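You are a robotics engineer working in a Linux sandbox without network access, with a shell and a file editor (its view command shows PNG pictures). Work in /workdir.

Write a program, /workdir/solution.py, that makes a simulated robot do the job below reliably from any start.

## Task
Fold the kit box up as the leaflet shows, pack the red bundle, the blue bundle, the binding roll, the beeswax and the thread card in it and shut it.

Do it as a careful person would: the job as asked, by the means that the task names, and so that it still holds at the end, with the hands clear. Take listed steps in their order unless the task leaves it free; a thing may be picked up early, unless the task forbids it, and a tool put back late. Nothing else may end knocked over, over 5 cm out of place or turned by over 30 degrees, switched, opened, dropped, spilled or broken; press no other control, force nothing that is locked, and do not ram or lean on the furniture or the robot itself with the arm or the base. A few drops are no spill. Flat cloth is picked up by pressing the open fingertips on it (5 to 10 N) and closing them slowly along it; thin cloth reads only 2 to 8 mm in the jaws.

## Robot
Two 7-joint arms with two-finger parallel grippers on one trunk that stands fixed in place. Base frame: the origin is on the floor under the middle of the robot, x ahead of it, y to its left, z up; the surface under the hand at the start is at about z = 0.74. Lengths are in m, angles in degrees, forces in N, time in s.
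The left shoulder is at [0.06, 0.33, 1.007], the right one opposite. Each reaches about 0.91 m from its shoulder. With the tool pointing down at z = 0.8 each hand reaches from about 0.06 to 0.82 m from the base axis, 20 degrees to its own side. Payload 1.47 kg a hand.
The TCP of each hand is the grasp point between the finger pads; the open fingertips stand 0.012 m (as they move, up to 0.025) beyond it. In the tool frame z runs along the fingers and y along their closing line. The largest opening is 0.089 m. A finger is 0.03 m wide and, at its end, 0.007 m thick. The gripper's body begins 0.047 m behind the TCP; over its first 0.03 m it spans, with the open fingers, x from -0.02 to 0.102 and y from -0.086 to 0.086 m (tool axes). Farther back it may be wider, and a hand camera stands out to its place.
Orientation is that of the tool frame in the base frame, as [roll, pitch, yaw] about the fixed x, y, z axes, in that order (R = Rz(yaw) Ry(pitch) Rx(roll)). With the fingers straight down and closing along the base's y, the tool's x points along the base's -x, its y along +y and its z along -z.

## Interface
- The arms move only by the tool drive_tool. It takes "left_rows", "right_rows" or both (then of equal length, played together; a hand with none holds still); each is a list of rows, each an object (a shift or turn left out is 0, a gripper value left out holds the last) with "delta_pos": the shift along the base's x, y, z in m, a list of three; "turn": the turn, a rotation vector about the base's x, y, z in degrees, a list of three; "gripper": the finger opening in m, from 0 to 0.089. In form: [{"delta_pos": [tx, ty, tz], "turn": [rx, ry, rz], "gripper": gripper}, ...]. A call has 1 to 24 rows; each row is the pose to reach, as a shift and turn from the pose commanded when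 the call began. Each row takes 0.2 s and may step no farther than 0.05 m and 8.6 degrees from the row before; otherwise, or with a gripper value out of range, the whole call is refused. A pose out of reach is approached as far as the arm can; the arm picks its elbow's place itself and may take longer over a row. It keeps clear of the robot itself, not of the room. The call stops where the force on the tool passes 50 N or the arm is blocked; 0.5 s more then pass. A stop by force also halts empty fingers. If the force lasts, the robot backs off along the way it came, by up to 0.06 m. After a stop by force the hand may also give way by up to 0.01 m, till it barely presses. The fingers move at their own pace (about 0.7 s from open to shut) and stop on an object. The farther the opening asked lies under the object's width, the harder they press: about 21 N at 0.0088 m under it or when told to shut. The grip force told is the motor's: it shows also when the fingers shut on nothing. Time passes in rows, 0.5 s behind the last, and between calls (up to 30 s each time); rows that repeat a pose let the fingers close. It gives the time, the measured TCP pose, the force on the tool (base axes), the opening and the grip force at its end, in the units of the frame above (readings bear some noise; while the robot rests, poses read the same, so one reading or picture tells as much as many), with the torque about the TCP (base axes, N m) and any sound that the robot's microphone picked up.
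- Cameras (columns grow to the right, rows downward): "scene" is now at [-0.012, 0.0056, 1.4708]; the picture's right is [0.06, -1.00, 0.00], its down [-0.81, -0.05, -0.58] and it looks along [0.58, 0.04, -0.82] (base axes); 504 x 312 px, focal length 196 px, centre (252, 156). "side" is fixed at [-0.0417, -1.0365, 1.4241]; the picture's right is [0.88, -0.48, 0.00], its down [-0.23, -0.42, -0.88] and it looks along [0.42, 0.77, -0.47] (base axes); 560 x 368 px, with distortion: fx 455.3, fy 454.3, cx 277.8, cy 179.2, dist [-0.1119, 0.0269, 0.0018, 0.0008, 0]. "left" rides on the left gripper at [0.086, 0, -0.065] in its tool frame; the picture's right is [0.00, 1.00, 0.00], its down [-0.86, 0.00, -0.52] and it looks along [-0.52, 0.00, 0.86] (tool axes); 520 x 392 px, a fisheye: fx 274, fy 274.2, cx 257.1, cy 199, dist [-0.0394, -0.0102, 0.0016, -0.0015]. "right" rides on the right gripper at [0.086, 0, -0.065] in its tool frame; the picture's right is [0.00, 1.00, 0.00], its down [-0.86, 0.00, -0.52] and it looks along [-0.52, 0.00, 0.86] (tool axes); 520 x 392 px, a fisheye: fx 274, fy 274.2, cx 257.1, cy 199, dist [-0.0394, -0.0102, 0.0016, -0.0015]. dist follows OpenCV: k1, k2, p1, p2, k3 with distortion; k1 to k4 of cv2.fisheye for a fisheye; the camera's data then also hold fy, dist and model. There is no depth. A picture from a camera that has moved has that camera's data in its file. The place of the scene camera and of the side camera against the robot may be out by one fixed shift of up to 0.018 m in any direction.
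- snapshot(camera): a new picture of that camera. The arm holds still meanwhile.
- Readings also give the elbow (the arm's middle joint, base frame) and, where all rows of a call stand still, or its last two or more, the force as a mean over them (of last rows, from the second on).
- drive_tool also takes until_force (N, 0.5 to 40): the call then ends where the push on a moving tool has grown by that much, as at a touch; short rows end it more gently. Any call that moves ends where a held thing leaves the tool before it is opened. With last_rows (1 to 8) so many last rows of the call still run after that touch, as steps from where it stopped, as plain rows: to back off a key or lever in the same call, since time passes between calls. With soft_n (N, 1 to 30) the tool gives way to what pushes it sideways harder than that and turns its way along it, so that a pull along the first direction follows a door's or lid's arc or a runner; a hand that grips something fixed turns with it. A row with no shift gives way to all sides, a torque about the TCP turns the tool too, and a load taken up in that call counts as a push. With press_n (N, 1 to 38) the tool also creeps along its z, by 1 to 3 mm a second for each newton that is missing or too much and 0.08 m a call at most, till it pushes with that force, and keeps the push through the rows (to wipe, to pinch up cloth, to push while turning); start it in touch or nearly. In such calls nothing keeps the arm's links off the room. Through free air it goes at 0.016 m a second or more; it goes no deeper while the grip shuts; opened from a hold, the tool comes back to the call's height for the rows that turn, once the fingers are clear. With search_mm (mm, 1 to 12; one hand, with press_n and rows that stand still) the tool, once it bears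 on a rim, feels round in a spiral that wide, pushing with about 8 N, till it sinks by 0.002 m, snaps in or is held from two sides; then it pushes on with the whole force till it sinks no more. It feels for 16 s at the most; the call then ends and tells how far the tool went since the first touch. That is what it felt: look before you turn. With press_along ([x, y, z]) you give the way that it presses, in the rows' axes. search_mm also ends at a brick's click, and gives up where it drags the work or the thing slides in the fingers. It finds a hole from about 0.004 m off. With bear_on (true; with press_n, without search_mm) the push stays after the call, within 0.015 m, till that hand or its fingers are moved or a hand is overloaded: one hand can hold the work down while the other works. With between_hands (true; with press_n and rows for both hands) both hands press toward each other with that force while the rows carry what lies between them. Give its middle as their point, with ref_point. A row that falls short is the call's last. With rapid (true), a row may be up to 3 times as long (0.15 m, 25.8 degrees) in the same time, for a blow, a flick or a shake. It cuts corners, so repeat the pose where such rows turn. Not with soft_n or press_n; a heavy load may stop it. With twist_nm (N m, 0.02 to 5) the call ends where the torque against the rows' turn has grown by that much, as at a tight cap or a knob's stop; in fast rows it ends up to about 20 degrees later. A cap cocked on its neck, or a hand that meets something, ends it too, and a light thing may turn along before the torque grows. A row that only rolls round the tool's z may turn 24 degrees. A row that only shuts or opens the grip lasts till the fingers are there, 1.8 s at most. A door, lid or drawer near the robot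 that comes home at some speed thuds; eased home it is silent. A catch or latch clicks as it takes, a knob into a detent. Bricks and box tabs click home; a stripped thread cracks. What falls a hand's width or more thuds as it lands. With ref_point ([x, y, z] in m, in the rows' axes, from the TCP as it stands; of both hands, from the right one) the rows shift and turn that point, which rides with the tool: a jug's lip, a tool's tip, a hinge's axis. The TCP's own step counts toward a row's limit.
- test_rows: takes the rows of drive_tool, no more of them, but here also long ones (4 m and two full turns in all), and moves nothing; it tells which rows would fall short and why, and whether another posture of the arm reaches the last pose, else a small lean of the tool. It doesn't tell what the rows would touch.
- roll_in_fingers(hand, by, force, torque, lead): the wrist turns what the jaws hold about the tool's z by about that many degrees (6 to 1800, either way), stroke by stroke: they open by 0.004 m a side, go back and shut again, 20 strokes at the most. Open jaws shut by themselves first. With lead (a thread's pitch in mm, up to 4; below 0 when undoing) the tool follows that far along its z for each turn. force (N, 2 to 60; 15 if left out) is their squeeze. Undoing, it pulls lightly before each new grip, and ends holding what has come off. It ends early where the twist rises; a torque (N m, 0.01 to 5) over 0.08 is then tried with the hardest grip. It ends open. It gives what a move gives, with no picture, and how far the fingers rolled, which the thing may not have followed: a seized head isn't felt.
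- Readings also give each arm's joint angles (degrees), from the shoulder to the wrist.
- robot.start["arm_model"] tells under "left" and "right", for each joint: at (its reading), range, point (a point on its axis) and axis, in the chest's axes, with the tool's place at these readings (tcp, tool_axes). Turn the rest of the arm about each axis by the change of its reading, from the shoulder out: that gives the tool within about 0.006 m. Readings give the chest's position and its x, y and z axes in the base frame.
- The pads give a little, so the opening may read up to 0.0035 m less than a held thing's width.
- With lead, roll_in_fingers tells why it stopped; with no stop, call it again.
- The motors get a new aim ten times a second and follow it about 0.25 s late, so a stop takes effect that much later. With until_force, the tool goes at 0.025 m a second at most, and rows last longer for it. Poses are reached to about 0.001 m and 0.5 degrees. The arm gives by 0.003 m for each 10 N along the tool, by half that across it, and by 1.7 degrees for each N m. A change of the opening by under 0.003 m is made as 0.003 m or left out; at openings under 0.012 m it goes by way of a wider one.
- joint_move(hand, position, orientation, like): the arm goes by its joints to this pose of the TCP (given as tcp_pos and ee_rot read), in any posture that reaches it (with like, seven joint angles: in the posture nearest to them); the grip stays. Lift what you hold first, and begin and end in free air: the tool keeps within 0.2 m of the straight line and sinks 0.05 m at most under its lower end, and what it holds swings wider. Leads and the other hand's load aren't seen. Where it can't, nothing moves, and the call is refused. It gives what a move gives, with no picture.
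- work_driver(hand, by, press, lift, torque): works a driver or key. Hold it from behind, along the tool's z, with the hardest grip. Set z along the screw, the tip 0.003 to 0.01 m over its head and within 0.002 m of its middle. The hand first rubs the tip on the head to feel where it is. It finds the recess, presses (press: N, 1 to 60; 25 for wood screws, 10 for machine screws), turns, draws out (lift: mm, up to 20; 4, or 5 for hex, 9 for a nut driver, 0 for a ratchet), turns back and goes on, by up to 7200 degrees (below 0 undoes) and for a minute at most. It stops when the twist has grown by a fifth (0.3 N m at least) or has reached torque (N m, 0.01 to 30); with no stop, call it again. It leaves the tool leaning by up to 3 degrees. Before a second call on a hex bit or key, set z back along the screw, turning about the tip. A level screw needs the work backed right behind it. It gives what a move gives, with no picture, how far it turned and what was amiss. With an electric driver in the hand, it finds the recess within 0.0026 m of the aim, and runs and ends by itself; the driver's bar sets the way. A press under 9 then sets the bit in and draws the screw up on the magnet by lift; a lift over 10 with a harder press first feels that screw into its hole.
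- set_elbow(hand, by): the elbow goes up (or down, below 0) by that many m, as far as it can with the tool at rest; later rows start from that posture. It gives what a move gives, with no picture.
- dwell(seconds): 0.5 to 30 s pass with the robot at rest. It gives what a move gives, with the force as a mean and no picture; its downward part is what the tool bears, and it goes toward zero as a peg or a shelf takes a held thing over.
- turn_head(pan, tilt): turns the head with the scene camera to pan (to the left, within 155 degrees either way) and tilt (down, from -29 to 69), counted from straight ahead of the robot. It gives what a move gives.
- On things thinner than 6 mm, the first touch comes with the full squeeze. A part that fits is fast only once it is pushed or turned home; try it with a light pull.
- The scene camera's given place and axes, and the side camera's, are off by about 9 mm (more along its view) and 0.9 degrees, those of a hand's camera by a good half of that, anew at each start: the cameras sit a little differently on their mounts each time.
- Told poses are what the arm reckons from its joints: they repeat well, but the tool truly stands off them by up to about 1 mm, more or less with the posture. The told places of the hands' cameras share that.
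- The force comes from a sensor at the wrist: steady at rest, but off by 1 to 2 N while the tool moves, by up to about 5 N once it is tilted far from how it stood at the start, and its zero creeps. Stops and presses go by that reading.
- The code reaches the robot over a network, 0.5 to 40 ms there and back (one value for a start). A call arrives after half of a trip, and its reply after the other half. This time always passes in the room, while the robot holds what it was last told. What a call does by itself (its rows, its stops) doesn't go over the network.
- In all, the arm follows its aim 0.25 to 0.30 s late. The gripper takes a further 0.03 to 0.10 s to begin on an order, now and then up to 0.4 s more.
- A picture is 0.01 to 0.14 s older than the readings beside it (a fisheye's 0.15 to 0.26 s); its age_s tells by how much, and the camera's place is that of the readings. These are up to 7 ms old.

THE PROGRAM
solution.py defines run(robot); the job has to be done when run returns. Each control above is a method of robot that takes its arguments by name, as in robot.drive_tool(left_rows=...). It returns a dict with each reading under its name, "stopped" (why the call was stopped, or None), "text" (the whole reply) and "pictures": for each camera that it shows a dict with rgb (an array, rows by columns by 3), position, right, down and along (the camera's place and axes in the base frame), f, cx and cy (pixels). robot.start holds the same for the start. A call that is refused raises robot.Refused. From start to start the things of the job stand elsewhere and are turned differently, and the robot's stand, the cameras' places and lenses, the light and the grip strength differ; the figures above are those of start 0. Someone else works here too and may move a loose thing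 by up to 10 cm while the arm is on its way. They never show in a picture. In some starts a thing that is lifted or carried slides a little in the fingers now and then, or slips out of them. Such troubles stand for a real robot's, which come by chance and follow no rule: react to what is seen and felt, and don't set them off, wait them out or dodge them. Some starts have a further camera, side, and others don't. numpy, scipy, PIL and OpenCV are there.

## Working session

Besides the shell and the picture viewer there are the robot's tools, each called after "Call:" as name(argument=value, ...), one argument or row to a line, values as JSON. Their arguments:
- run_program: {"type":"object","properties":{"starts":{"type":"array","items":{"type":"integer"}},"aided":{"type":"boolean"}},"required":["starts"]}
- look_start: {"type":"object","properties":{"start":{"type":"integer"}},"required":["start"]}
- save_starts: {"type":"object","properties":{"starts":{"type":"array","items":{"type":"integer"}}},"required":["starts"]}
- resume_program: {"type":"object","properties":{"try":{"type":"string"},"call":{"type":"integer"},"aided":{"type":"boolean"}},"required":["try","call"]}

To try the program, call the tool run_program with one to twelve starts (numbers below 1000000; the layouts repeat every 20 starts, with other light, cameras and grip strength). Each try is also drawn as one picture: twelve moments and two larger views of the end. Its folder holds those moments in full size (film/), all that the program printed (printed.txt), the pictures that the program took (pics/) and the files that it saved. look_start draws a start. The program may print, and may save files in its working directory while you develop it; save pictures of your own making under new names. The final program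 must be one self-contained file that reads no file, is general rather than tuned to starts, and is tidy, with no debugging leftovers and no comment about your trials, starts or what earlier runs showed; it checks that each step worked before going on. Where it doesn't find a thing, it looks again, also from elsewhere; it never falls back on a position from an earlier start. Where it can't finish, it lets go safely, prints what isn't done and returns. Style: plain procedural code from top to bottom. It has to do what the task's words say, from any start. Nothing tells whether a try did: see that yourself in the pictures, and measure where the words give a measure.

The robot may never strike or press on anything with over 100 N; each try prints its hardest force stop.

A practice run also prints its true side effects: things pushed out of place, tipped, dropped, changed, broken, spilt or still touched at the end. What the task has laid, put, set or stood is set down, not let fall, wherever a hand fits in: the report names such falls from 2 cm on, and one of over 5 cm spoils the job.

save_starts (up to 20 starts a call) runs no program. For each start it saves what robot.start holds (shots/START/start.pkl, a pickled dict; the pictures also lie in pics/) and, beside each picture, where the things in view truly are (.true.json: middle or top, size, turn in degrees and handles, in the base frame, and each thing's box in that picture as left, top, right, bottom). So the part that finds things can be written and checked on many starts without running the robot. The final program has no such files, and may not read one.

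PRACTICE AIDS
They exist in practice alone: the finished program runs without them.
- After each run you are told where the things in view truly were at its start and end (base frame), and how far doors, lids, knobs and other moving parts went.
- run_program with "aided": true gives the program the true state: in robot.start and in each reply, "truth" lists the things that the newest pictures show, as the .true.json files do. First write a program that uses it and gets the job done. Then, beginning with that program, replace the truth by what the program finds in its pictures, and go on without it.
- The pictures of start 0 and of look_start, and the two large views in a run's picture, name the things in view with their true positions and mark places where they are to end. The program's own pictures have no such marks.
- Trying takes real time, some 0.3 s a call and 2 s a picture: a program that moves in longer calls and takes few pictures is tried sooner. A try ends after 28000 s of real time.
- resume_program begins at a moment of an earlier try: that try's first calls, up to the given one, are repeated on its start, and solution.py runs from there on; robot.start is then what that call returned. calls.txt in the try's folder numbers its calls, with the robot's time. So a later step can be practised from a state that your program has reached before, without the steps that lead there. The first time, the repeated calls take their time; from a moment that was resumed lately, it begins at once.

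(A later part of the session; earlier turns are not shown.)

View /workdir/pics/v.png

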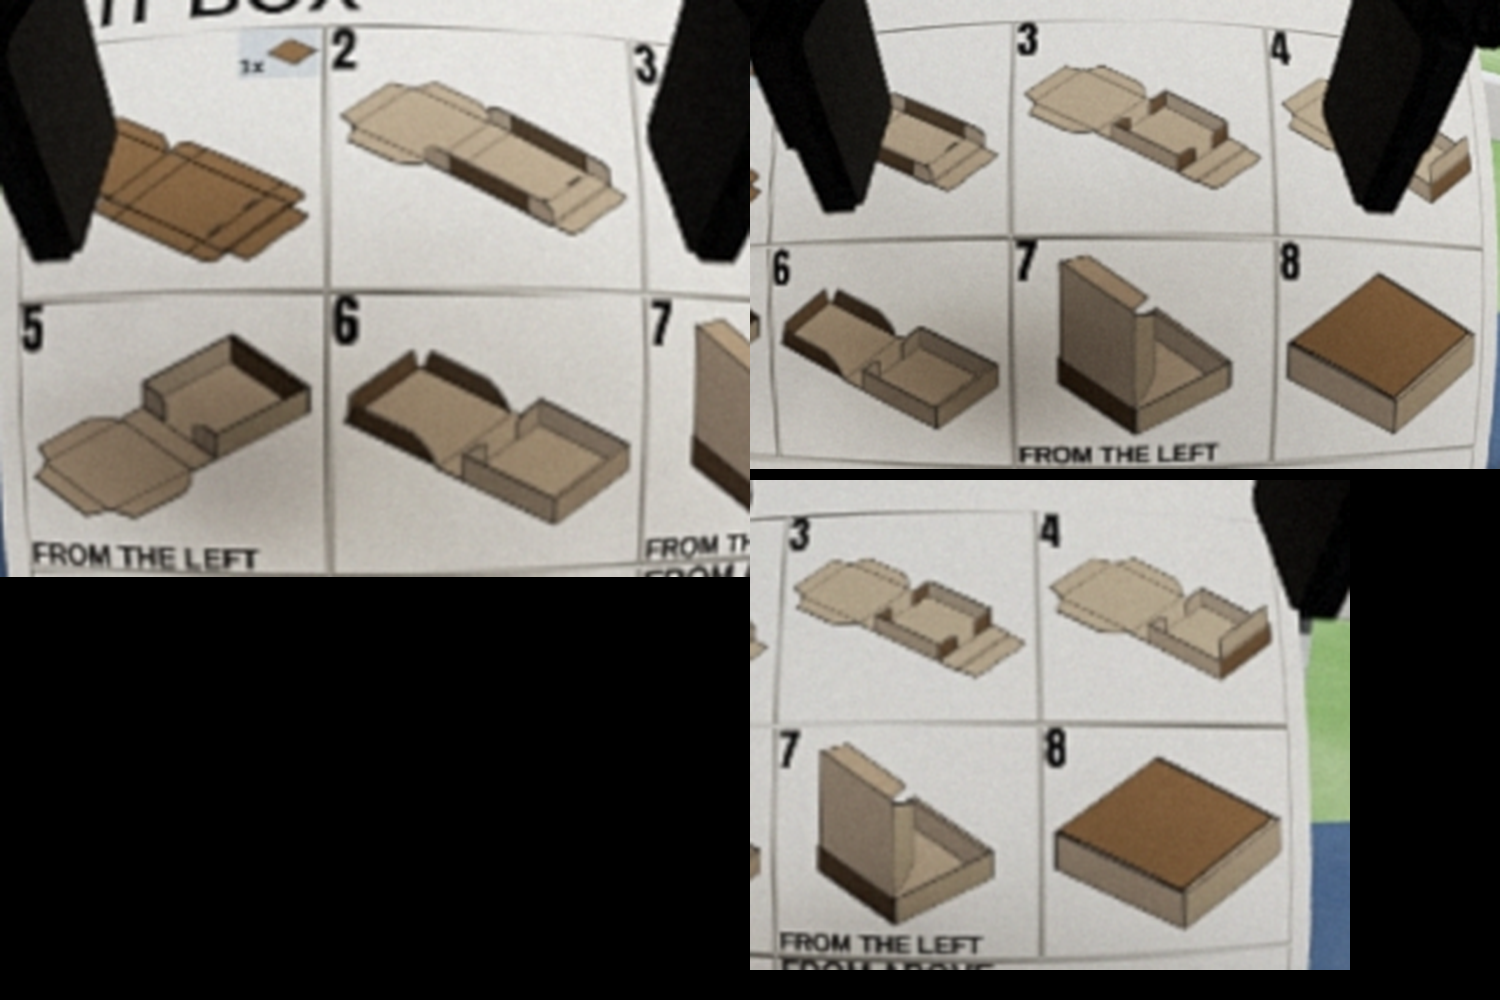

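```bash
cd /workdir && cat > dev/base.py <<'E'
import numpy as np, cv2, pickle, time
from scipy.spatial.transform import Rotation as Rot
np.set_printoptions(precision=4,suppress=True,linewidth=200)
def rot_of(rpy): return Rot.from_euler('xyz', rpy, degrees=True).as_matrix()
def rotv(v): return Rot.from_rotvec(np.asarray(v,float), degrees=True).as_matrix()
def Rx(a): return rotv([a,0,0])
def Ry(a): return rotv([0,a,0])
def Rz(a): return rotv([0,0,a])
def V(*a): return np.array(a,float)
DOWN=rot_of([180,0,180])
class S: pass
def init(robot):
    S.robot=robot; S.last=robot.start; S.truth={}
    S.cmd={h:[np.array(robot.start[h+'_tcp_pos'],float),rot_of(robot.start[h+'_ee_rot'])] for h in ('left','right')}
    note(robot.start)
def note(r):
    S.last=r
    tr=r.get('truth')
    if tr:
        if isinstance(tr,dict): tr=tr.get('things',tr)
        for t in tr: S.truth[t['name']]=dict(t,time=r.get('time'))
    return r
def sync(h): S.cmd[h]=[np.array(S.last[h+'_tcp_pos'],float),rot_of(S.last[h+'_ee_rot'])]
def drive(left=None,right=None,step=0.04,astep=8,**kw):
    """left/right: list of (p,R,grip)"""
    paths={h:w for h,w in (('left',left),('right',right)) if w}
    N=max(len(w) for w in paths.values())
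    cur={h:(S.cmd[h][0],S.cmd[h][1]) for h in paths}
    rows={h:[] for h in paths}
    for i in range(N):
        n=1; seg={}
        for h,w in paths.items():
            p,R,g=w[min(i,len(w)-1)]
            p=cur[h][0] if p is None else np.asarray(p,float); R=cur[h][1] if R is None else R
            rv=Rot.from_matrix(R@cur[h][1].T).as_rotvec(degrees=True)
            n=max(n,int(np.ceil(max(np.linalg.norm(p-cur[h][0])/step,np.linalg.norm(rv)/astep)-1e-6)))
            seg[h]=(p,R,g,rv)
        for h,(p,R,g,rv) in seg.items():
            for k in range(1,n+1): rows[h].append((cur[h][0]+(p-cur[h][0])*k/n,rotv(rv*k/n)@cur[h][1],g))
            cur[h]=(p,R)
    n=len(next(iter(rows.values())))
    for a in range(0,n,24):
        args={}
        for h in rows:
            L=[]
            for p,R,g in rows[h][a:a+24]:
                d={'delta_pos':[float(x) for x in p-S.cmd[h][0]],'turn':[float(x) for x in Rot.from_matrix(R@S.cmd[h][1].T).as_rotvec(degrees=True)]}
                if g is not None: d['gripper']=float(g)
                L.append(d)
            args[h+'_rows']=L
        r=note(S.robot.drive_tool(**args,**kw))
        bad=r['stopped'] or 'out of reach' in r['text']
        for h in rows:
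            if bad or 'press_n' in kw or 'soft_n' in kw: sync(h)
            else: S.cmd[h]=list(rows[h][a:a+24][-1][:2])
        if bad:
            print('   !!',r['stopped'],[l for l in r['text'].split('\n') if 'reach' in l or 'short' in l]); break
    return r
def move(h,p=None,R=None,g=None,**kw): return drive(**{h:[(p,R,g)]},**kw)
def jmove(h,p,R,like=None):
    kw={} if like is None else {'like':list(like)}
    r=note(S.robot.joint_move(hand=h,position=[float(x) for x in p],orientation=[float(x) for x in Rot.from_matrix(R).as_euler('xyz',degrees=True)],**kw)); sync(h); return r
def snap(c): return note(S.robot.snapshot(camera=c))['pictures'][c]
def show(tag='',hands=('left','right')):
    r=S.last
    print(tag,'t',r['time'],*[f"| {h[0]} {r[h+'_tcp_pos']} F{r[h+'_force']} w{r[h+'_gripper_width']}" for h in hands],[l for l in r['text'].split('\n') if 'sound' in l or 'click' in l or 'thud' in l] or '')
def angles(c='scene'):
    snap(c); t=S.last['time']
    b=S.truth['kit box']
    print('   box',b['centre'],b['yaw'],b.get('tilt'),{n[8:]:v['now'] for n,v in S.truth.items() if 'now' in v and v['time']==t})
def boxframe():
    b=S.truth['kit box']; S.c=V(b['centre'][0],b['centre'][1],0.74); S.B=Rz(b['yaw'])
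def P(x,y,z): return S.c+S.B@V(x,y,z)
def project(cam,X):
    X=np.asarray(X,float)-cam['position']
    x=X@np.array(cam['right']);y=X@np.array(cam['down']);z=X@np.array(cam['along'])
    f=cam['f'];fy=cam.get('fy',f)
    if cam.get('model')=='fisheye':
        r=np.hypot(x,y)+1e-12;t=np.arctan2(r,z);k=cam['dist'];t2=t*t
        s=t*(1+t2*(k[0]+t2*(k[1]+t2*(k[2]+t2*k[3]))))/r
        return np.stack([cam['cx']+f*x*s,cam['cy']+fy*y*s],-1)
    a=x/z;b=y/z
    if cam.get('model')=='radial':
        k=cam['dist'];r2=a*a+b*b;s=1+r2*(k[0]+r2*(k[1]+r2*k[4]))
        a,b=a*s+2*k[2]*a*b+k[3]*(r2+2*a*a),b*s+k[2]*(r2+2*b*b)+2*k[3]*a*b
    return np.stack([cam['cx']+f*a,cam['cy']+fy*b],-1)
E
cat > dev/e1.py <<'E'
def run(robot):
    init(robot); boxframe()
    print(type(robot.start['truth']), [k for k in robot.start])
    move('right',[0.4,-0.35,1.05])
    for y in (0.25,0.13,0.0):
      for x in (0.42,0.56):
        move('left',[x,y,0.85],Ry(15)@DOWN); snap('left')
    move('left',[0.45,0.3,1.0],DOWN)
    for y in (-0.2,-0.08):
      for x in (0.42,0.56):
        move('right',[x,y,0.85],Ry(15)@DOWN); snap('right')
    # look at the left gripper with the right camera
    move('left',[0.45,0.12,0.9],DOWN,0.0)
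    move('right',[0.35,-0.12,0.98],DOWN)
    r=jmove('right',[0.42,-0.04,0.93],Rx(55)@Rz(90)@DOWN);print(r['text'])
    snap('right')
    move('left',None,Rz(-90)@DOWN); snap('right'); print(S.last['text'])
    drive(left=[(None,None,0.04)]*4); snap('right')
    drive(left=[(None,None,0.089)]*4); snap('right')
E
cat dev/base.py dev/e1.py > solution.py
```

```text
(no output)
```

Call:
run_program(
  starts=[10],
  aided=true,
)

```text
start 10: the program ran to its end; ended at 39 s after 32 calls; force stops 0; side effects: none; picture: runs/003_start10/film.png
truly, at the start (base frame, m): kit box middle [0.456, 0.128, 0.741], turned -178.0 degrees; red bundle middle [0.43, 0.529, 0.749], turned 47.0 degrees; kit box inside top [0.456, 0.126, 0.743], turned -178.0 degrees; blue bundle middle [0.575, 0.409, 0.749], turned -71.0 degrees; binding roll middle [0.372, -0.24, 0.75], turned 61.0 degrees; beeswax middle [0.458, -0.32, 0.749], turned 51.0 degrees; thread card middle [0.651, -0.169, 0.748], turned -69.0 degrees; kit box left lid wing middle [0.57, -0.108, 0.741], turned to 0.0 degrees (shut 90.0, open 0.0); kit box lid flap middle [0.468, -0.219, 0.741], turned to 0.0 degrees (shut 90.0, open 0.0); kit box lid middle [0.464, -0.108, 0.741], turned to 0.0 degrees (shut 90.0, open 0.0); kit box left back ear middle [0.575, 0.012, 0.741], turned to 0.0 degrees (shut 90.0, open 0.0); kit box back wall middle [0.46, 0.007, 0.741], turned to -0.0 degrees (shut 90.0, open 0.0); kit box right front ear middle [0.336, 0.246, 0.741], turned to -0.0 degrees (shut 90.0, open 0.0); kit box front wall middle [0.451, 0.249, 0.741], turned to -0.0 degrees (shut 90.0, open 0.0); kit box wall top middle [0.451, 0.276, 0.741], turned to -0.0 degrees (shut 90.0,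 open 0.0); kit box inner wall middle [0.45, 0.303, 0.741], turned to 0.0 degrees (shut 90.0, open 0.0)
truly, at the end (base frame, m): kit box middle [0.456, 0.128, 0.741], turned -178.0 degrees; red bundle middle [0.43, 0.529, 0.749], turned 47.0 degrees; kit box inside top [0.456, 0.126, 0.743], turned -178.0 degrees; blue bundle middle [0.575, 0.409, 0.749], turned -71.0 degrees; binding roll middle [0.372, -0.24, 0.75], turned 61.0 degrees; beeswax middle [0.458, -0.32, 0.749], turned 51.0 degrees; thread card middle [0.651, -0.169, 0.748], turned -69.0 degrees; kit box right side middle [0.34, 0.124, 0.741], turned to 0.0 degrees (shut 90.0, open 0.0); kit box back wall middle [0.46, 0.007, 0.741], turned to -0.0 degrees (shut 90.0, open 0.0); kit box left side middle [0.571, 0.132, 0.741], turned to 0.0 degrees (shut 90.0, open 0.0); kit box front wall middle [0.451, 0.249, 0.741], turned to -0.0 degrees (shut 90.0, open 0.0); kit box lid middle [0.464, -0.108, 0.741], turned to 0.0 degrees (shut 90.0, open 0.0); kit box right back ear middle [0.345, 0.004, 0.741], turned to 0.0 degrees (shut 90.0, open 0.0); kit box right lid wing middle [0.359, -0.115, 0.741], turned to 0.0 degrees (shut 90.0, open 0.0); kit box wall top middle [0.451, 0.276, 0.741], turned to -0.0 degrees (shut 90.0, open 0.0); kit box left back ear middle [0.575, 0.012, 0.741], turned to 0.0 degrees (shut 90.0, open 0.0)
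truly, parts that move: kit box left lid wing turns from 90 (shut) to 0 (open) degrees: 0 at the start, 0 to 0 on the way, 0 at the end; kit box lid flap turns from 90 (shut) to 0 (open) degrees: 0 at the start, 0 to 0 on the way, 0 at the end; kit box lid turns from 90 (shut) to 0 (open) degrees: 0 at the start, 0 to 0 on the way, 0 at the end; kit box left back ear turns from 90 (shut) to 0 (open) degrees: 0 at the start, 0 to 0 on the way, 0 at the end; kit box back wall turns from 90 (shut) to 0 (open) degrees: -0 at the start, -0 to -0 on the way, -0 at the end; kit box right front ear turns from 90 (shut) to 0 (open) degrees: -0 at the start, -0 to -0 on the way, -0 at the end; kit box front wall turns from 90 (shut) to 0 (open) degrees: -0 at the start, -0 to -0 on the way, -0 at the end; kit box wall top turns from 90 (shut) to 0 (open) degrees: -0 at the start, -0 to -0 on the way, -0 at the end
<class 'list'> ['stopped', 'text', 'time', 'left_tcp_pos', 'left_ee_rot', 'left_force', 'left_torque', 'left_gripper_width', 'left_grip_force', 'left_joint angles', 'left_elbow', 'right_tcp_pos', 'right_ee_rot', 'right_force', 'right_torque', 'right_gripper_width', 'right_grip_force', 'right_joint angles', 'right_elbow', 'chest position', 'chest axes', 'head pan, tilt', 'truth', 'pictures', 'arm_model']
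time: 29.9
left_tcp_pos: [0.4502, 0.1207, 0.9006]
left_ee_rot: [179.9, -0.1, -179.9]
left_force: [0.1, -0.1, 0.4]
left_torque: [0.01, 0.02, 0.0]
left_gripper_width: 0.0
left_grip_force: 22.0
left_joint angles: [27.0, -0.2, 1.2, 128.8, 0.0, 51.6, -151.7]
left_elbow: [0.1049, 0.3061, 1.3]
right_tcp_pos: [0.4205, -0.04, 0.9303]
right_ee_rot: [-179.9, 55.0, -90.1]
right_force: [0.3, 0.2, 1.5]
right_torque: [-0.19, 0.03, 0.05]
right_gripper_width: 0.0888
right_grip_force: 0.0
right_joint angles: [-24.7, 25.9, 36.6, 121.9, -119.3, -46.3, -129.5]
right_elbow: [0.224, -0.3709, 1.2519]
chest position: [0.0, 0.0001, 1.0071]
chest axes: [[1.0, 0.0, 0.0], [0.0, 1.0, 0.0], [0.0, 0.0, 1.0]]
head pan, tilt: [10.3, 57.1]
   !! None ['left hand out of reach, approached as far as the arm can: row 11 (row 11: joint 7 at its end (1 is at the shoulder); short by 0.0 m and 6.0 degrees)']
taken
```

```bash
cd /workdir && cat > dev/view.py <<'E'
import sys,glob,json,numpy as np,cv2
from PIL import Image, ImageDraw
def load(path):
    c=json.load(open(path[:-4]+'.json')); c={k:(np.array(v) if isinstance(v,list) else v) for k,v in c.items()}
    c['rgb']=np.array(Image.open(path).convert('RGB')); return c
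def sheet(files,cols=3,scale=1.0,out='/workdir/pics/v.png',crop=None,rot=False):
    ims=[]
    for f in files:
        im=Image.open(f).convert('RGB')
        if crop: im=im.crop(crop)
        if rot: im=im.rotate(180)
        im=im.resize((int(im.width*scale),int(im.height*scale)),Image.LANCZOS)
        ImageDraw.Draw(im).text((3,3),f.split('/')[-1][:-4],fill=(255,255,0)); ims.append(im)
    w=max(i.width for i in ims);h=max(i.height for i in ims)
    W=Image.new('RGB',(w*min(cols,len(ims)),h*((len(ims)+cols-1)//cols)))
    for i,im in enumerate(ims): W.paste(im,((i%cols)*w,(i//cols)*h))
    W.save(out)
if __name__=='__main__':
    import argparse
    a=argparse.ArgumentParser();a.add_argument('files',nargs='+');a.add_argument('-c',type=int,default=3);a.add_argument('-s',type=float,default=1);a.add_argument('--crop');a.add_argument('-o',default='/workdir/pics/v.png');a.add_argument('-r',action='store_true')
    a=a.parse_args(); sheet(a.files,a.c,a.s,a.o,tuple(map(int,a.crop.split(','))) if a.crop else None,a.r)
E
ls runs/003_start10/pics/*.png; cat runs/003_start10/printed.txt | tail -5
python3 - <<'E'
import sys; sys.path.insert(0,'/workdir/dev')
from base import *; from view import *
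fs=sorted(glob.glob('/workdir/runs/003_start10/pics/0[0-9][0-9]_*t.png'))[2:12]
c=V(0.456,0.128,0.743);B=Rz(-178)
xs=np.arange(-0.16,0.16,0.0004);ys=np.arange(-0.22,0.39,0.0004)
X,Y=np.meshgrid(xs,ys,indexing='ij');Pw=c+np.stack([X,Y,0*X],-1)@B.T
best=np.full(X.shape,9.);out=np.zeros(X.shape+(3,),np.uint8)
for f in fs:
    cam=load(f);uv=project(cam,Pw).astype(np.float32)
    d=np.linalg.norm(Pw-cam['position'],axis=-1)+1.0*((uv[...,1]>240)|(uv[...,1]<2)|(np.hypot(uv[...,0]-257,uv[...,1]-199)>255))
    im=cv2.remap(cam['rgb'],uv[...,0],uv[...,1],cv2.INTER_CUBIC)
    m=d<best;out[m]=im[m];best[m]=d[m]
Image.fromarray(out).save('/workdir/pics/v.png')
E
```

```text
runs/003_start10/pics/000_left.png
runs/003_start10/pics/000_right.png
runs/003_start10/pics/000_scene.png
runs/003_start10/pics/000_side.png
runs/003_start10/pics/003_left.png
runs/003_start10/pics/006_left.png
runs/003_start10/pics/008_left.png
runs/003_start10/pics/010_left.png
runs/003_start10/pics/012_left.png
runs/003_start10/pics/015_left.png
runs/003_start10/pics/019_right.png
runs/003_start10/pics/021_right.png
runs/003_start10/pics/023_right.png
runs/003_start10/pics/025_right.png
runs/003_start10/pics/031_right.png
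runs/003_start10/pics/033_right.png
runs/003_start10/pics/036_right.png
runs/003_start10/pics/038_right.png
chest position: [0.0, 0.0001, 1.0071]
chest axes: [[1.0, 0.0, 0.0], [0.0, 1.0, 0.0], [0.0, 0.0, 1.0]]
head pan, tilt: [10.3, 57.1]
   !! None ['left hand out of reach, approached as far as the arm can: row 11 (row 11: joint 7 at its end (1 is at the shoulder); short by 0.0 m and 6.0 degrees)']
taken
```

View /workdir/pics/v.png

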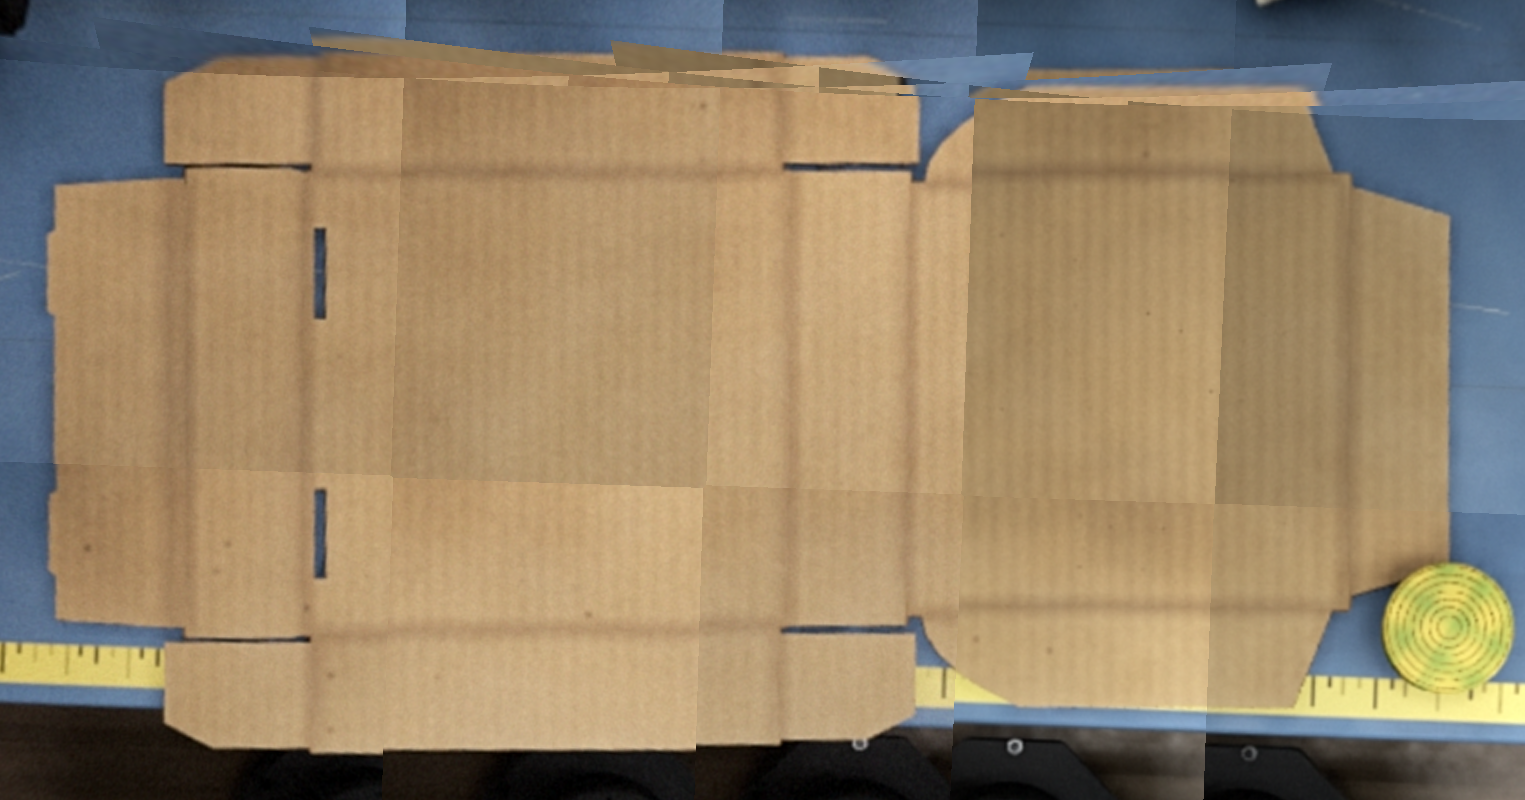

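```bash
cd /workdir && python3 dev/view.py runs/003_start10/pics/03[1-8]_right.png -c 2 -s 1.5 -r
```

```text
(no output)
```

View /workdir/pics/v.png

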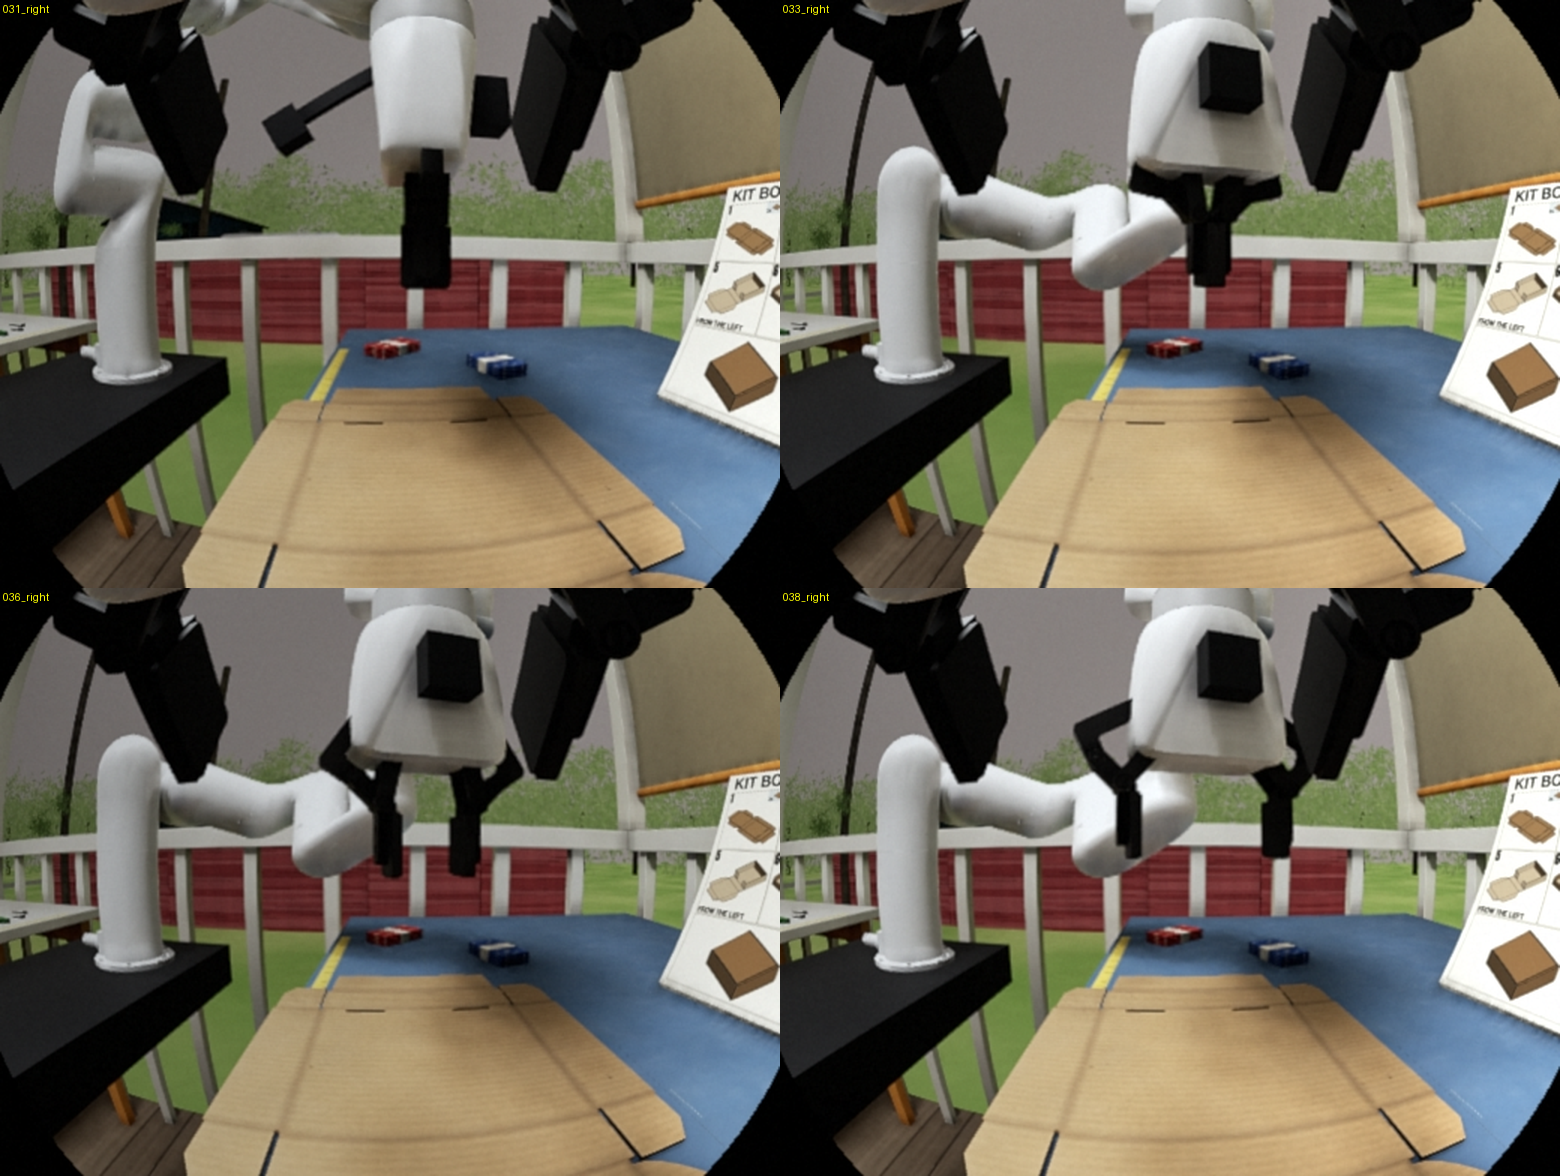

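```bash
cd /workdir && cat > dev/e2.py <<'E'
def run(robot):
    init(robot); boxframe()
    Rh=Rx(25)@S.B@Rz(180)@Rz(90)@DOWN
    move('left',[0.5,0.3,1.0])
    jmove('right',P(0.02,0.07,0.12),Rh); print(S.last['right_joint angles'])
    move('right',P(0.02,0.07,0.045),None,0.0)
    drive(right=[(None,None,0.0)]*2)
    move('right',P(0.02,0.07,0.0),until_force=3); show('touch')
    drive(right=[(None,None,None)]*5,press_n=15,press_along=[0,0,-1],bear_on=True); show('bear'); print(S.last['text'])
    # left: tool y along box x, camera to the robot's left
    R=S.B@Ry(-6)@Rz(180)@Rz(-90)@DOWN
    jmove('left',P(-0.11,-0.05,0.12),R); print(S.last['left_joint angles'])
    ty=R[:,1]*np.sign(R[:,1]@S.B[:,0]); tz=R[:,2]
    off=-ty*0.0444+tz*0.012     # pad's tip edge from TCP
    print(ty,tz,off)
    move('left',P(-0.148,-0.05,0.015)-off,R)
    move('left',P(-0.148,-0.05,-0.01)-off,R,until_force=3); show('table'); print(S.B.T@(S.cmd['left'][0]+off-S.c))
    move('left',S.cmd['left'][0]+V(0,0,0.0008)); show('up')
    move('left',S.cmd['left'][0]+S.B@V(0.02,0,0),until_force=3); show('edge'); print(S.B.T@(S.cmd['left'][0]+off-S.c))
    snap('left');snap('right')
    drive(left=[(None,None,None)]*3,press_n=5,press_along=list(S.B[:,0])); show('press'); print(S.B.T@(S.cmd['left'][0]+off-S.c))
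    for k in range(4):
        p=S.cmd['left'][0]
        drive(left=[(p+V(0,0,0.002*i),None,None) for i in range(1,4)],press_n=5,press_along=list(S.B[:,0])); show('lift'); print(S.B.T@(S.cmd['left'][0]+off-S.c))
        angles('left')
    snap('right')
E
cat dev/base.py dev/e2.py > solution.py
```

```text
(no output)
```

Call:
run_program(
  starts=[10],
  aided=true,
)

```text
start 10: the program crashed; ended at 25 s after 16 calls; force stops 0; side effects: kit box is still touched; picture: runs/004_start10/film.png
truly, at the start (base frame, m): kit box middle [0.456, 0.128, 0.741], turned -178.0 degrees; red bundle middle [0.43, 0.529, 0.749], turned 47.0 degrees; kit box inside top [0.456, 0.126, 0.743], turned -178.0 degrees; blue bundle middle [0.575, 0.409, 0.749], turned -71.0 degrees; binding roll middle [0.372, -0.24, 0.75], turned 61.0 degrees; beeswax middle [0.458, -0.32, 0.749], turned 51.0 degrees; thread card middle [0.651, -0.169, 0.748], turned -69.0 degrees; kit box left lid wing middle [0.57, -0.108, 0.741], turned to 0.0 degrees (shut 90.0, open 0.0); kit box lid flap middle [0.468, -0.219, 0.741], turned to 0.0 degrees (shut 90.0, open 0.0); kit box lid middle [0.464, -0.108, 0.741], turned to 0.0 degrees (shut 90.0, open 0.0); kit box left back ear middle [0.575, 0.012, 0.741], turned to 0.0 degrees (shut 90.0, open 0.0); kit box back wall middle [0.46, 0.007, 0.741], turned to -0.0 degrees (shut 90.0, open 0.0); kit box right front ear middle [0.336, 0.246, 0.741], turned to -0.0 degrees (shut 90.0, open 0.0); kit box front wall middle [0.451, 0.249, 0.741], turned to -0.0 degrees (shut 90.0, open 0.0); kit box wall top middle [0.451, 0.276, 0.741], turned to -0.0 degrees (shut 90.0, open 0.0); kit box inner wall middle [0.45, 0.303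, 0.741], turned to 0.0 degrees (shut 90.0, open 0.0)
truly, at the end (base frame, m): kit box middle [0.457, 0.129, 0.741], turned -178.0 degrees; red bundle middle [0.43, 0.529, 0.749], turned 47.0 degrees; kit box inside top [0.458, 0.128, 0.743], turned -178.0 degrees; blue bundle middle [0.575, 0.409, 0.749], turned -71.0 degrees; binding roll middle [0.372, -0.24, 0.75], turned 61.0 degrees; beeswax middle [0.458, -0.32, 0.749], turned 51.0 degrees; thread card middle [0.651, -0.169, 0.748], turned -69.0 degrees; kit box left side middle [0.573, 0.134, 0.741], turned to -0.0 degrees (shut 90.0, open 0.0); kit box back wall middle [0.462, 0.009, 0.741], turned to 0.0 degrees (shut 90.0, open 0.0); kit box left front ear middle [0.568, 0.256, 0.742], turned to 0.0 degrees (shut 90.0, open 0.0); kit box right back ear middle [0.347, 0.005, 0.742], turned to 0.0 degrees (shut 90.0, open 0.0); kit box front wall middle [0.453, 0.25, 0.742], turned to 0.0 degrees (shut 90.0, open 0.0); kit box right side middle [0.342, 0.125, 0.742], turned to 0.0 degrees (shut 90.0, open 0.0); kit box wall top middle [0.452, 0.278, 0.742], turned to -0.0 degrees (shut 90.0, open 0.0); kit box left back ear middle [0.577, 0.014, 0.742], turned to 0.0 degrees (shut 90.0, open 0.0); kit box inner wall middle [0.451, 0.304, 0.742], turned to -0.0 degrees (shut 90.0, open 0.0)
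truly, parts that move: kit box left lid wing turns from 90 (shut) to 0 (open) degrees: 0 at the start, 0 to 0 on the way, 0 at the end; kit box lid flap turns from 90 (shut) to 0 (open) degrees: 0 at the start, 0 to 0 on the way, 0 at the end; kit box lid turns from 90 (shut) to 0 (open) degrees: 0 at the start, 0 to 0 on the way, -0 at the end; kit box left back ear turns from 90 (shut) to 0 (open) degrees: 0 at the start, 0 to 0 on the way, 0 at the end; kit box back wall turns from 90 (shut) to 0 (open) degrees: -0 at the start, -0 to -0 on the way, 0 at the end; kit box right front ear turns from 90 (shut) to 0 (open) degrees: -0 at the start, -0 to -0 on the way, -0 at the end; kit box front wall turns from 90 (shut) to 0 (open) degrees: -0 at the start, -0 to -0 on the way, 0 at the end; kit box wall top turns from 90 (shut) to 0 (open) degrees: -0 at the start, -0 to -0 on the way, -0 at the end
.4994, 0.2997, 0.9998]
left_ee_rot: [-180.0, 0.0, -179.9]
left_force: [0.3, 0.1, 0.5]
left_mean force: [0.16, 0.19, 0.41]
left_torque: [-0.01, 0.04, 0.01]
left_gripper_width: 0.0888
left_grip_force: 0.0
left_joint angles: [74.1, -16.7, -63.8, 118.4, -15.9, 69.8, -163.0]
left_elbow: [0.0879, 0.403, 1.2938]
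right_tcp_pos: [0.4387, 0.0588, 0.7711]
right_ee_rot: [-179.0, 25.2, -87.7]
right_force: [-3.9, -2.5, 15.3]
right_mean force: [-3.5, -2.54, 12.79]
right_still pressing with: 15
right_torque: [-0.2, 0.12, 0.01]
right_gripper_width: 0.0
right_grip_force: 21.8
right_joint angles: [51.5, 26.1, -8.3, 122.1, 59.0, 25.0, 79.7]
right_elbow: [0.1749, -0.1968, 1.247]
right joints allow a turn about the tool's z of: [100.0, -340.0]
chest position: [-0.0003, 0.0, 1.0071]
chest axes: [[1.0, 0.0, 0.0003], [0.0, 1.0, 0.0001], [-0.0003, -0.0001, 1.0]]
head pan, tilt: [10.3, 57.1]
[50.2, 26.8, -39.5, 105.5, 20.9, 61.0, 93.7]
[-0.9939 -0.0347  0.1045] [-0.1045 -0.0036 -0.9945] [ 0.0429  0.0015 -0.0166]
   !! stopped in row 1 (left hand): the force on the tool changed by as much as was asked; the commanded pose now lies on the row's line, as far along as the tool got []
table t 20.6 | l [0.5592, 0.1818, 0.7576] F[-0.4, 0.1, 0.8] w0.0888 | r [0.4391, 0.0591, 0.7711] F[-3.7, -2.4, 15.3] w0.0 
[-0.1479 -0.0502  0.001 ]
up t 21.3 | l [0.559, 0.1818, 0.7577] F[0.0, -0.3, 0.3] w0.0888 | r [0.4392, 0.0591, 0.7711] F[-3.1, -2.1, 14.5] w0.0 
   !! stopped in row 1 (left hand): the force on the tool changed by as much as was asked; the commanded pose now lies on the row's line, as far along as the tool got []
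edge t 22.6 | l [0.552, 0.181, 0.7589] F[-0.1, -0.5, 1.9] w0.0892 | r [0.4391, 0.0593, 0.7711] F[-2.9, -1.4, 13.8] w0.0 
[-0.1407 -0.0496  0.0023]
press t 23.8 | l [0.5484, 0.1814, 0.7601] F[1.7, -0.6, 3.4] w0.0888 | r [0.4392, 0.0593, 0.7711] F[-3.2, -1.7, 15.1] w0.0 
[-0.1371 -0.0501  0.0035]
lift t 25.0 | l [0.5431, 0.1811, 0.7644] F[0.0, 0.1, -0.1] w0.0888 | r [0.4392, 0.0593, 0.7711] F[-3.3, -1.5, 14.2] w0.0 
[-0.1318 -0.05    0.0078]
Traceback (most recent call last):
  File "solution.py", line 111, in run
    angles('left')
    ~~~~~~^^^^^^^^
  File "solution.py", line 68, in angles
    snap(c); t=S.last['time']
               ~~~~~~^^^^^^^^
KeyError: 'time'
```

```bash
cd /workdir && python3 dev/view.py runs/004_start10/pics/0[1-9]*.png runs/004_start10/film/11*.png -c 2 -s 1.4; sed -n 1,12p runs/004_start10/printed.txt | cut -c1-250
```

```text
[56.7, 14.2, -15.7, 123.7, 43.6, 32.9, 94.8]
   !! stopped in row 1 (right hand): the force on the tool changed by as much as was asked; the commanded pose now lies on the row's line, as far along as the tool got []
touch t 10.5 | l [0.4997, 0.2998, 0.9997] F[0.1, 0.2, 0.4] w0.0888 | r [0.4382, 0.0578, 0.7711] F[0.1, -0.3, 1.6] w0.0 
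bear t 12.1 | l [0.4994, 0.2997, 0.9998] F[0.3, 0.1, 0.5] w0.0888 | r [0.4387, 0.0588, 0.7711] F[-3.9, -2.5, 15.3] w0.0 
time: 12.1
left_tcp_pos: [0.4994, 0.2997, 0.9998]
left_ee_rot: [-180.0, 0.0, -179.9]
left_force: [0.3, 0.1, 0.5]
left_mean force: [0.16, 0.19, 0.41]
left_torque: [-0.01, 0.04, 0.01]
left_gripper_width: 0.0888
left_grip_force: 0.0
```

View /workdir/pics/v.png

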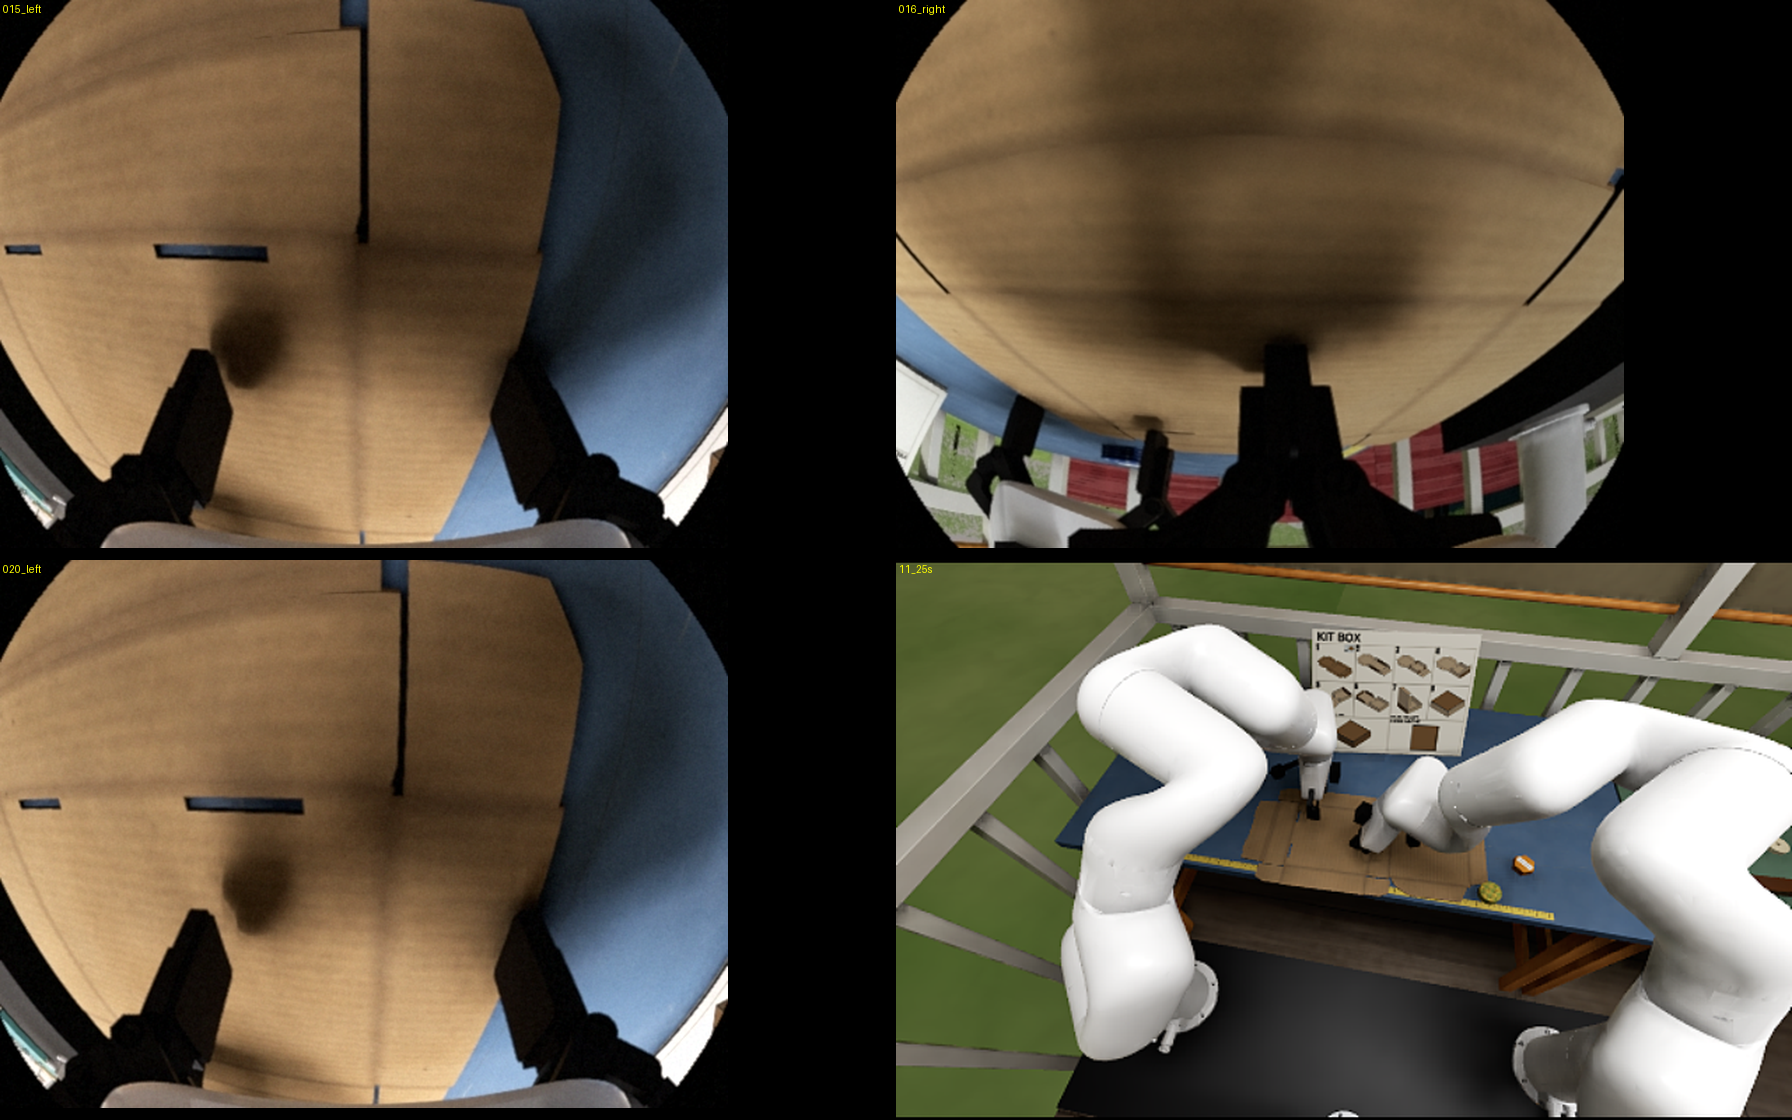

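```bash
cd /workdir && python3 - <<'E'
s=open('dev/base.py').read()
s=s.replace("""def note(r):
    S.last=r
""","""def note(r):
    if 'time' in r: S.last=r
    S.n=getattr(S,'n',0)+1
""").replace("dict(t,time=r.get('time'))","dict(t,time=S.n)").replace("snap(c); t=S.last['time']","snap(c); t=S.n")
s=s.replace("print('   !!',r['stopped'],","if not ('until_force' in kw and 'as much as was asked' in str(r['stopped'])): print('   !!',r['stopped'],").replace("'short' in l]); break","'short' in l])\n            break")
open('dev/base.py','w').write(s)
E
cat > dev/e2.py <<'E'
def run(robot):
    init(robot); boxframe()
    Rh=Rx(15)@S.B@Rz(180)@Rz(90)@DOWN
    move('left',[0.5,0.3,1.0])
    jmove('right',P(0.02,0.07,0.12),Rh); print(S.last['right_joint angles'])
    move('right',P(0.02,0.07,0.04),None,0.0)
    drive(right=[(None,None,0.0)]*2)
    move('right',P(0.02,0.07,0.0),until_force=3); show('touch')
    drive(right=[(None,None,None)]*5,press_n=20,press_along=[0,0,-1],bear_on=True); show('bear')
    angles(); boxframe()
    R=S.B@Ry(-4)@Rz(180)@Rz(-90)@DOWN
    jmove('left',P(-0.11,-0.05,0.12),R); print(S.last['left_joint angles'])
    ty=R[:,1]*np.sign(R[:,1]@S.B[:,0]); tz=R[:,2]
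    off=-ty*0.0444+tz*0.012     # pad's tip edge from TCP
    def sh(tag): print(tag, S.B.T@(np.array(S.last['left_tcp_pos'])+off-S.c), S.B.T@S.last['left_force'], S.last['left_gripper_width'],S.last['left_ee_rot'])
    move('left',P(-0.146,-0.05,0.008)-off,R)
    move('left',P(-0.146,-0.05,-0.01)-off,R,until_force=3); sh('table')
    drive(left=[(None,None,None)]*4,press_n=3,press_along=[0,0,-1]); sh('press')
    for k in range(8):
        p=S.cmd['left'][0]
        drive(left=[(p+S.B@V(0.0007*i,0,0),None,None) for i in (1,2,3,3)],press_n=3,press_along=[0,0,-1]); sh('slide')
        if (S.B.T@S.last['left_force'])[0]<-6: break
    snap('left')
    for k in range(5):
        p=S.cmd['left'][0]
        drive(left=[(p+V(0,0,0.0015*i),None,None) for i in range(1,4)],press_n=6,press_along=list(S.B[:,0])); sh('lift')
        angles('left')
    snap('right')
E
cat dev/base.py dev/e2.py > solution.py
```

```text
(no output)
```

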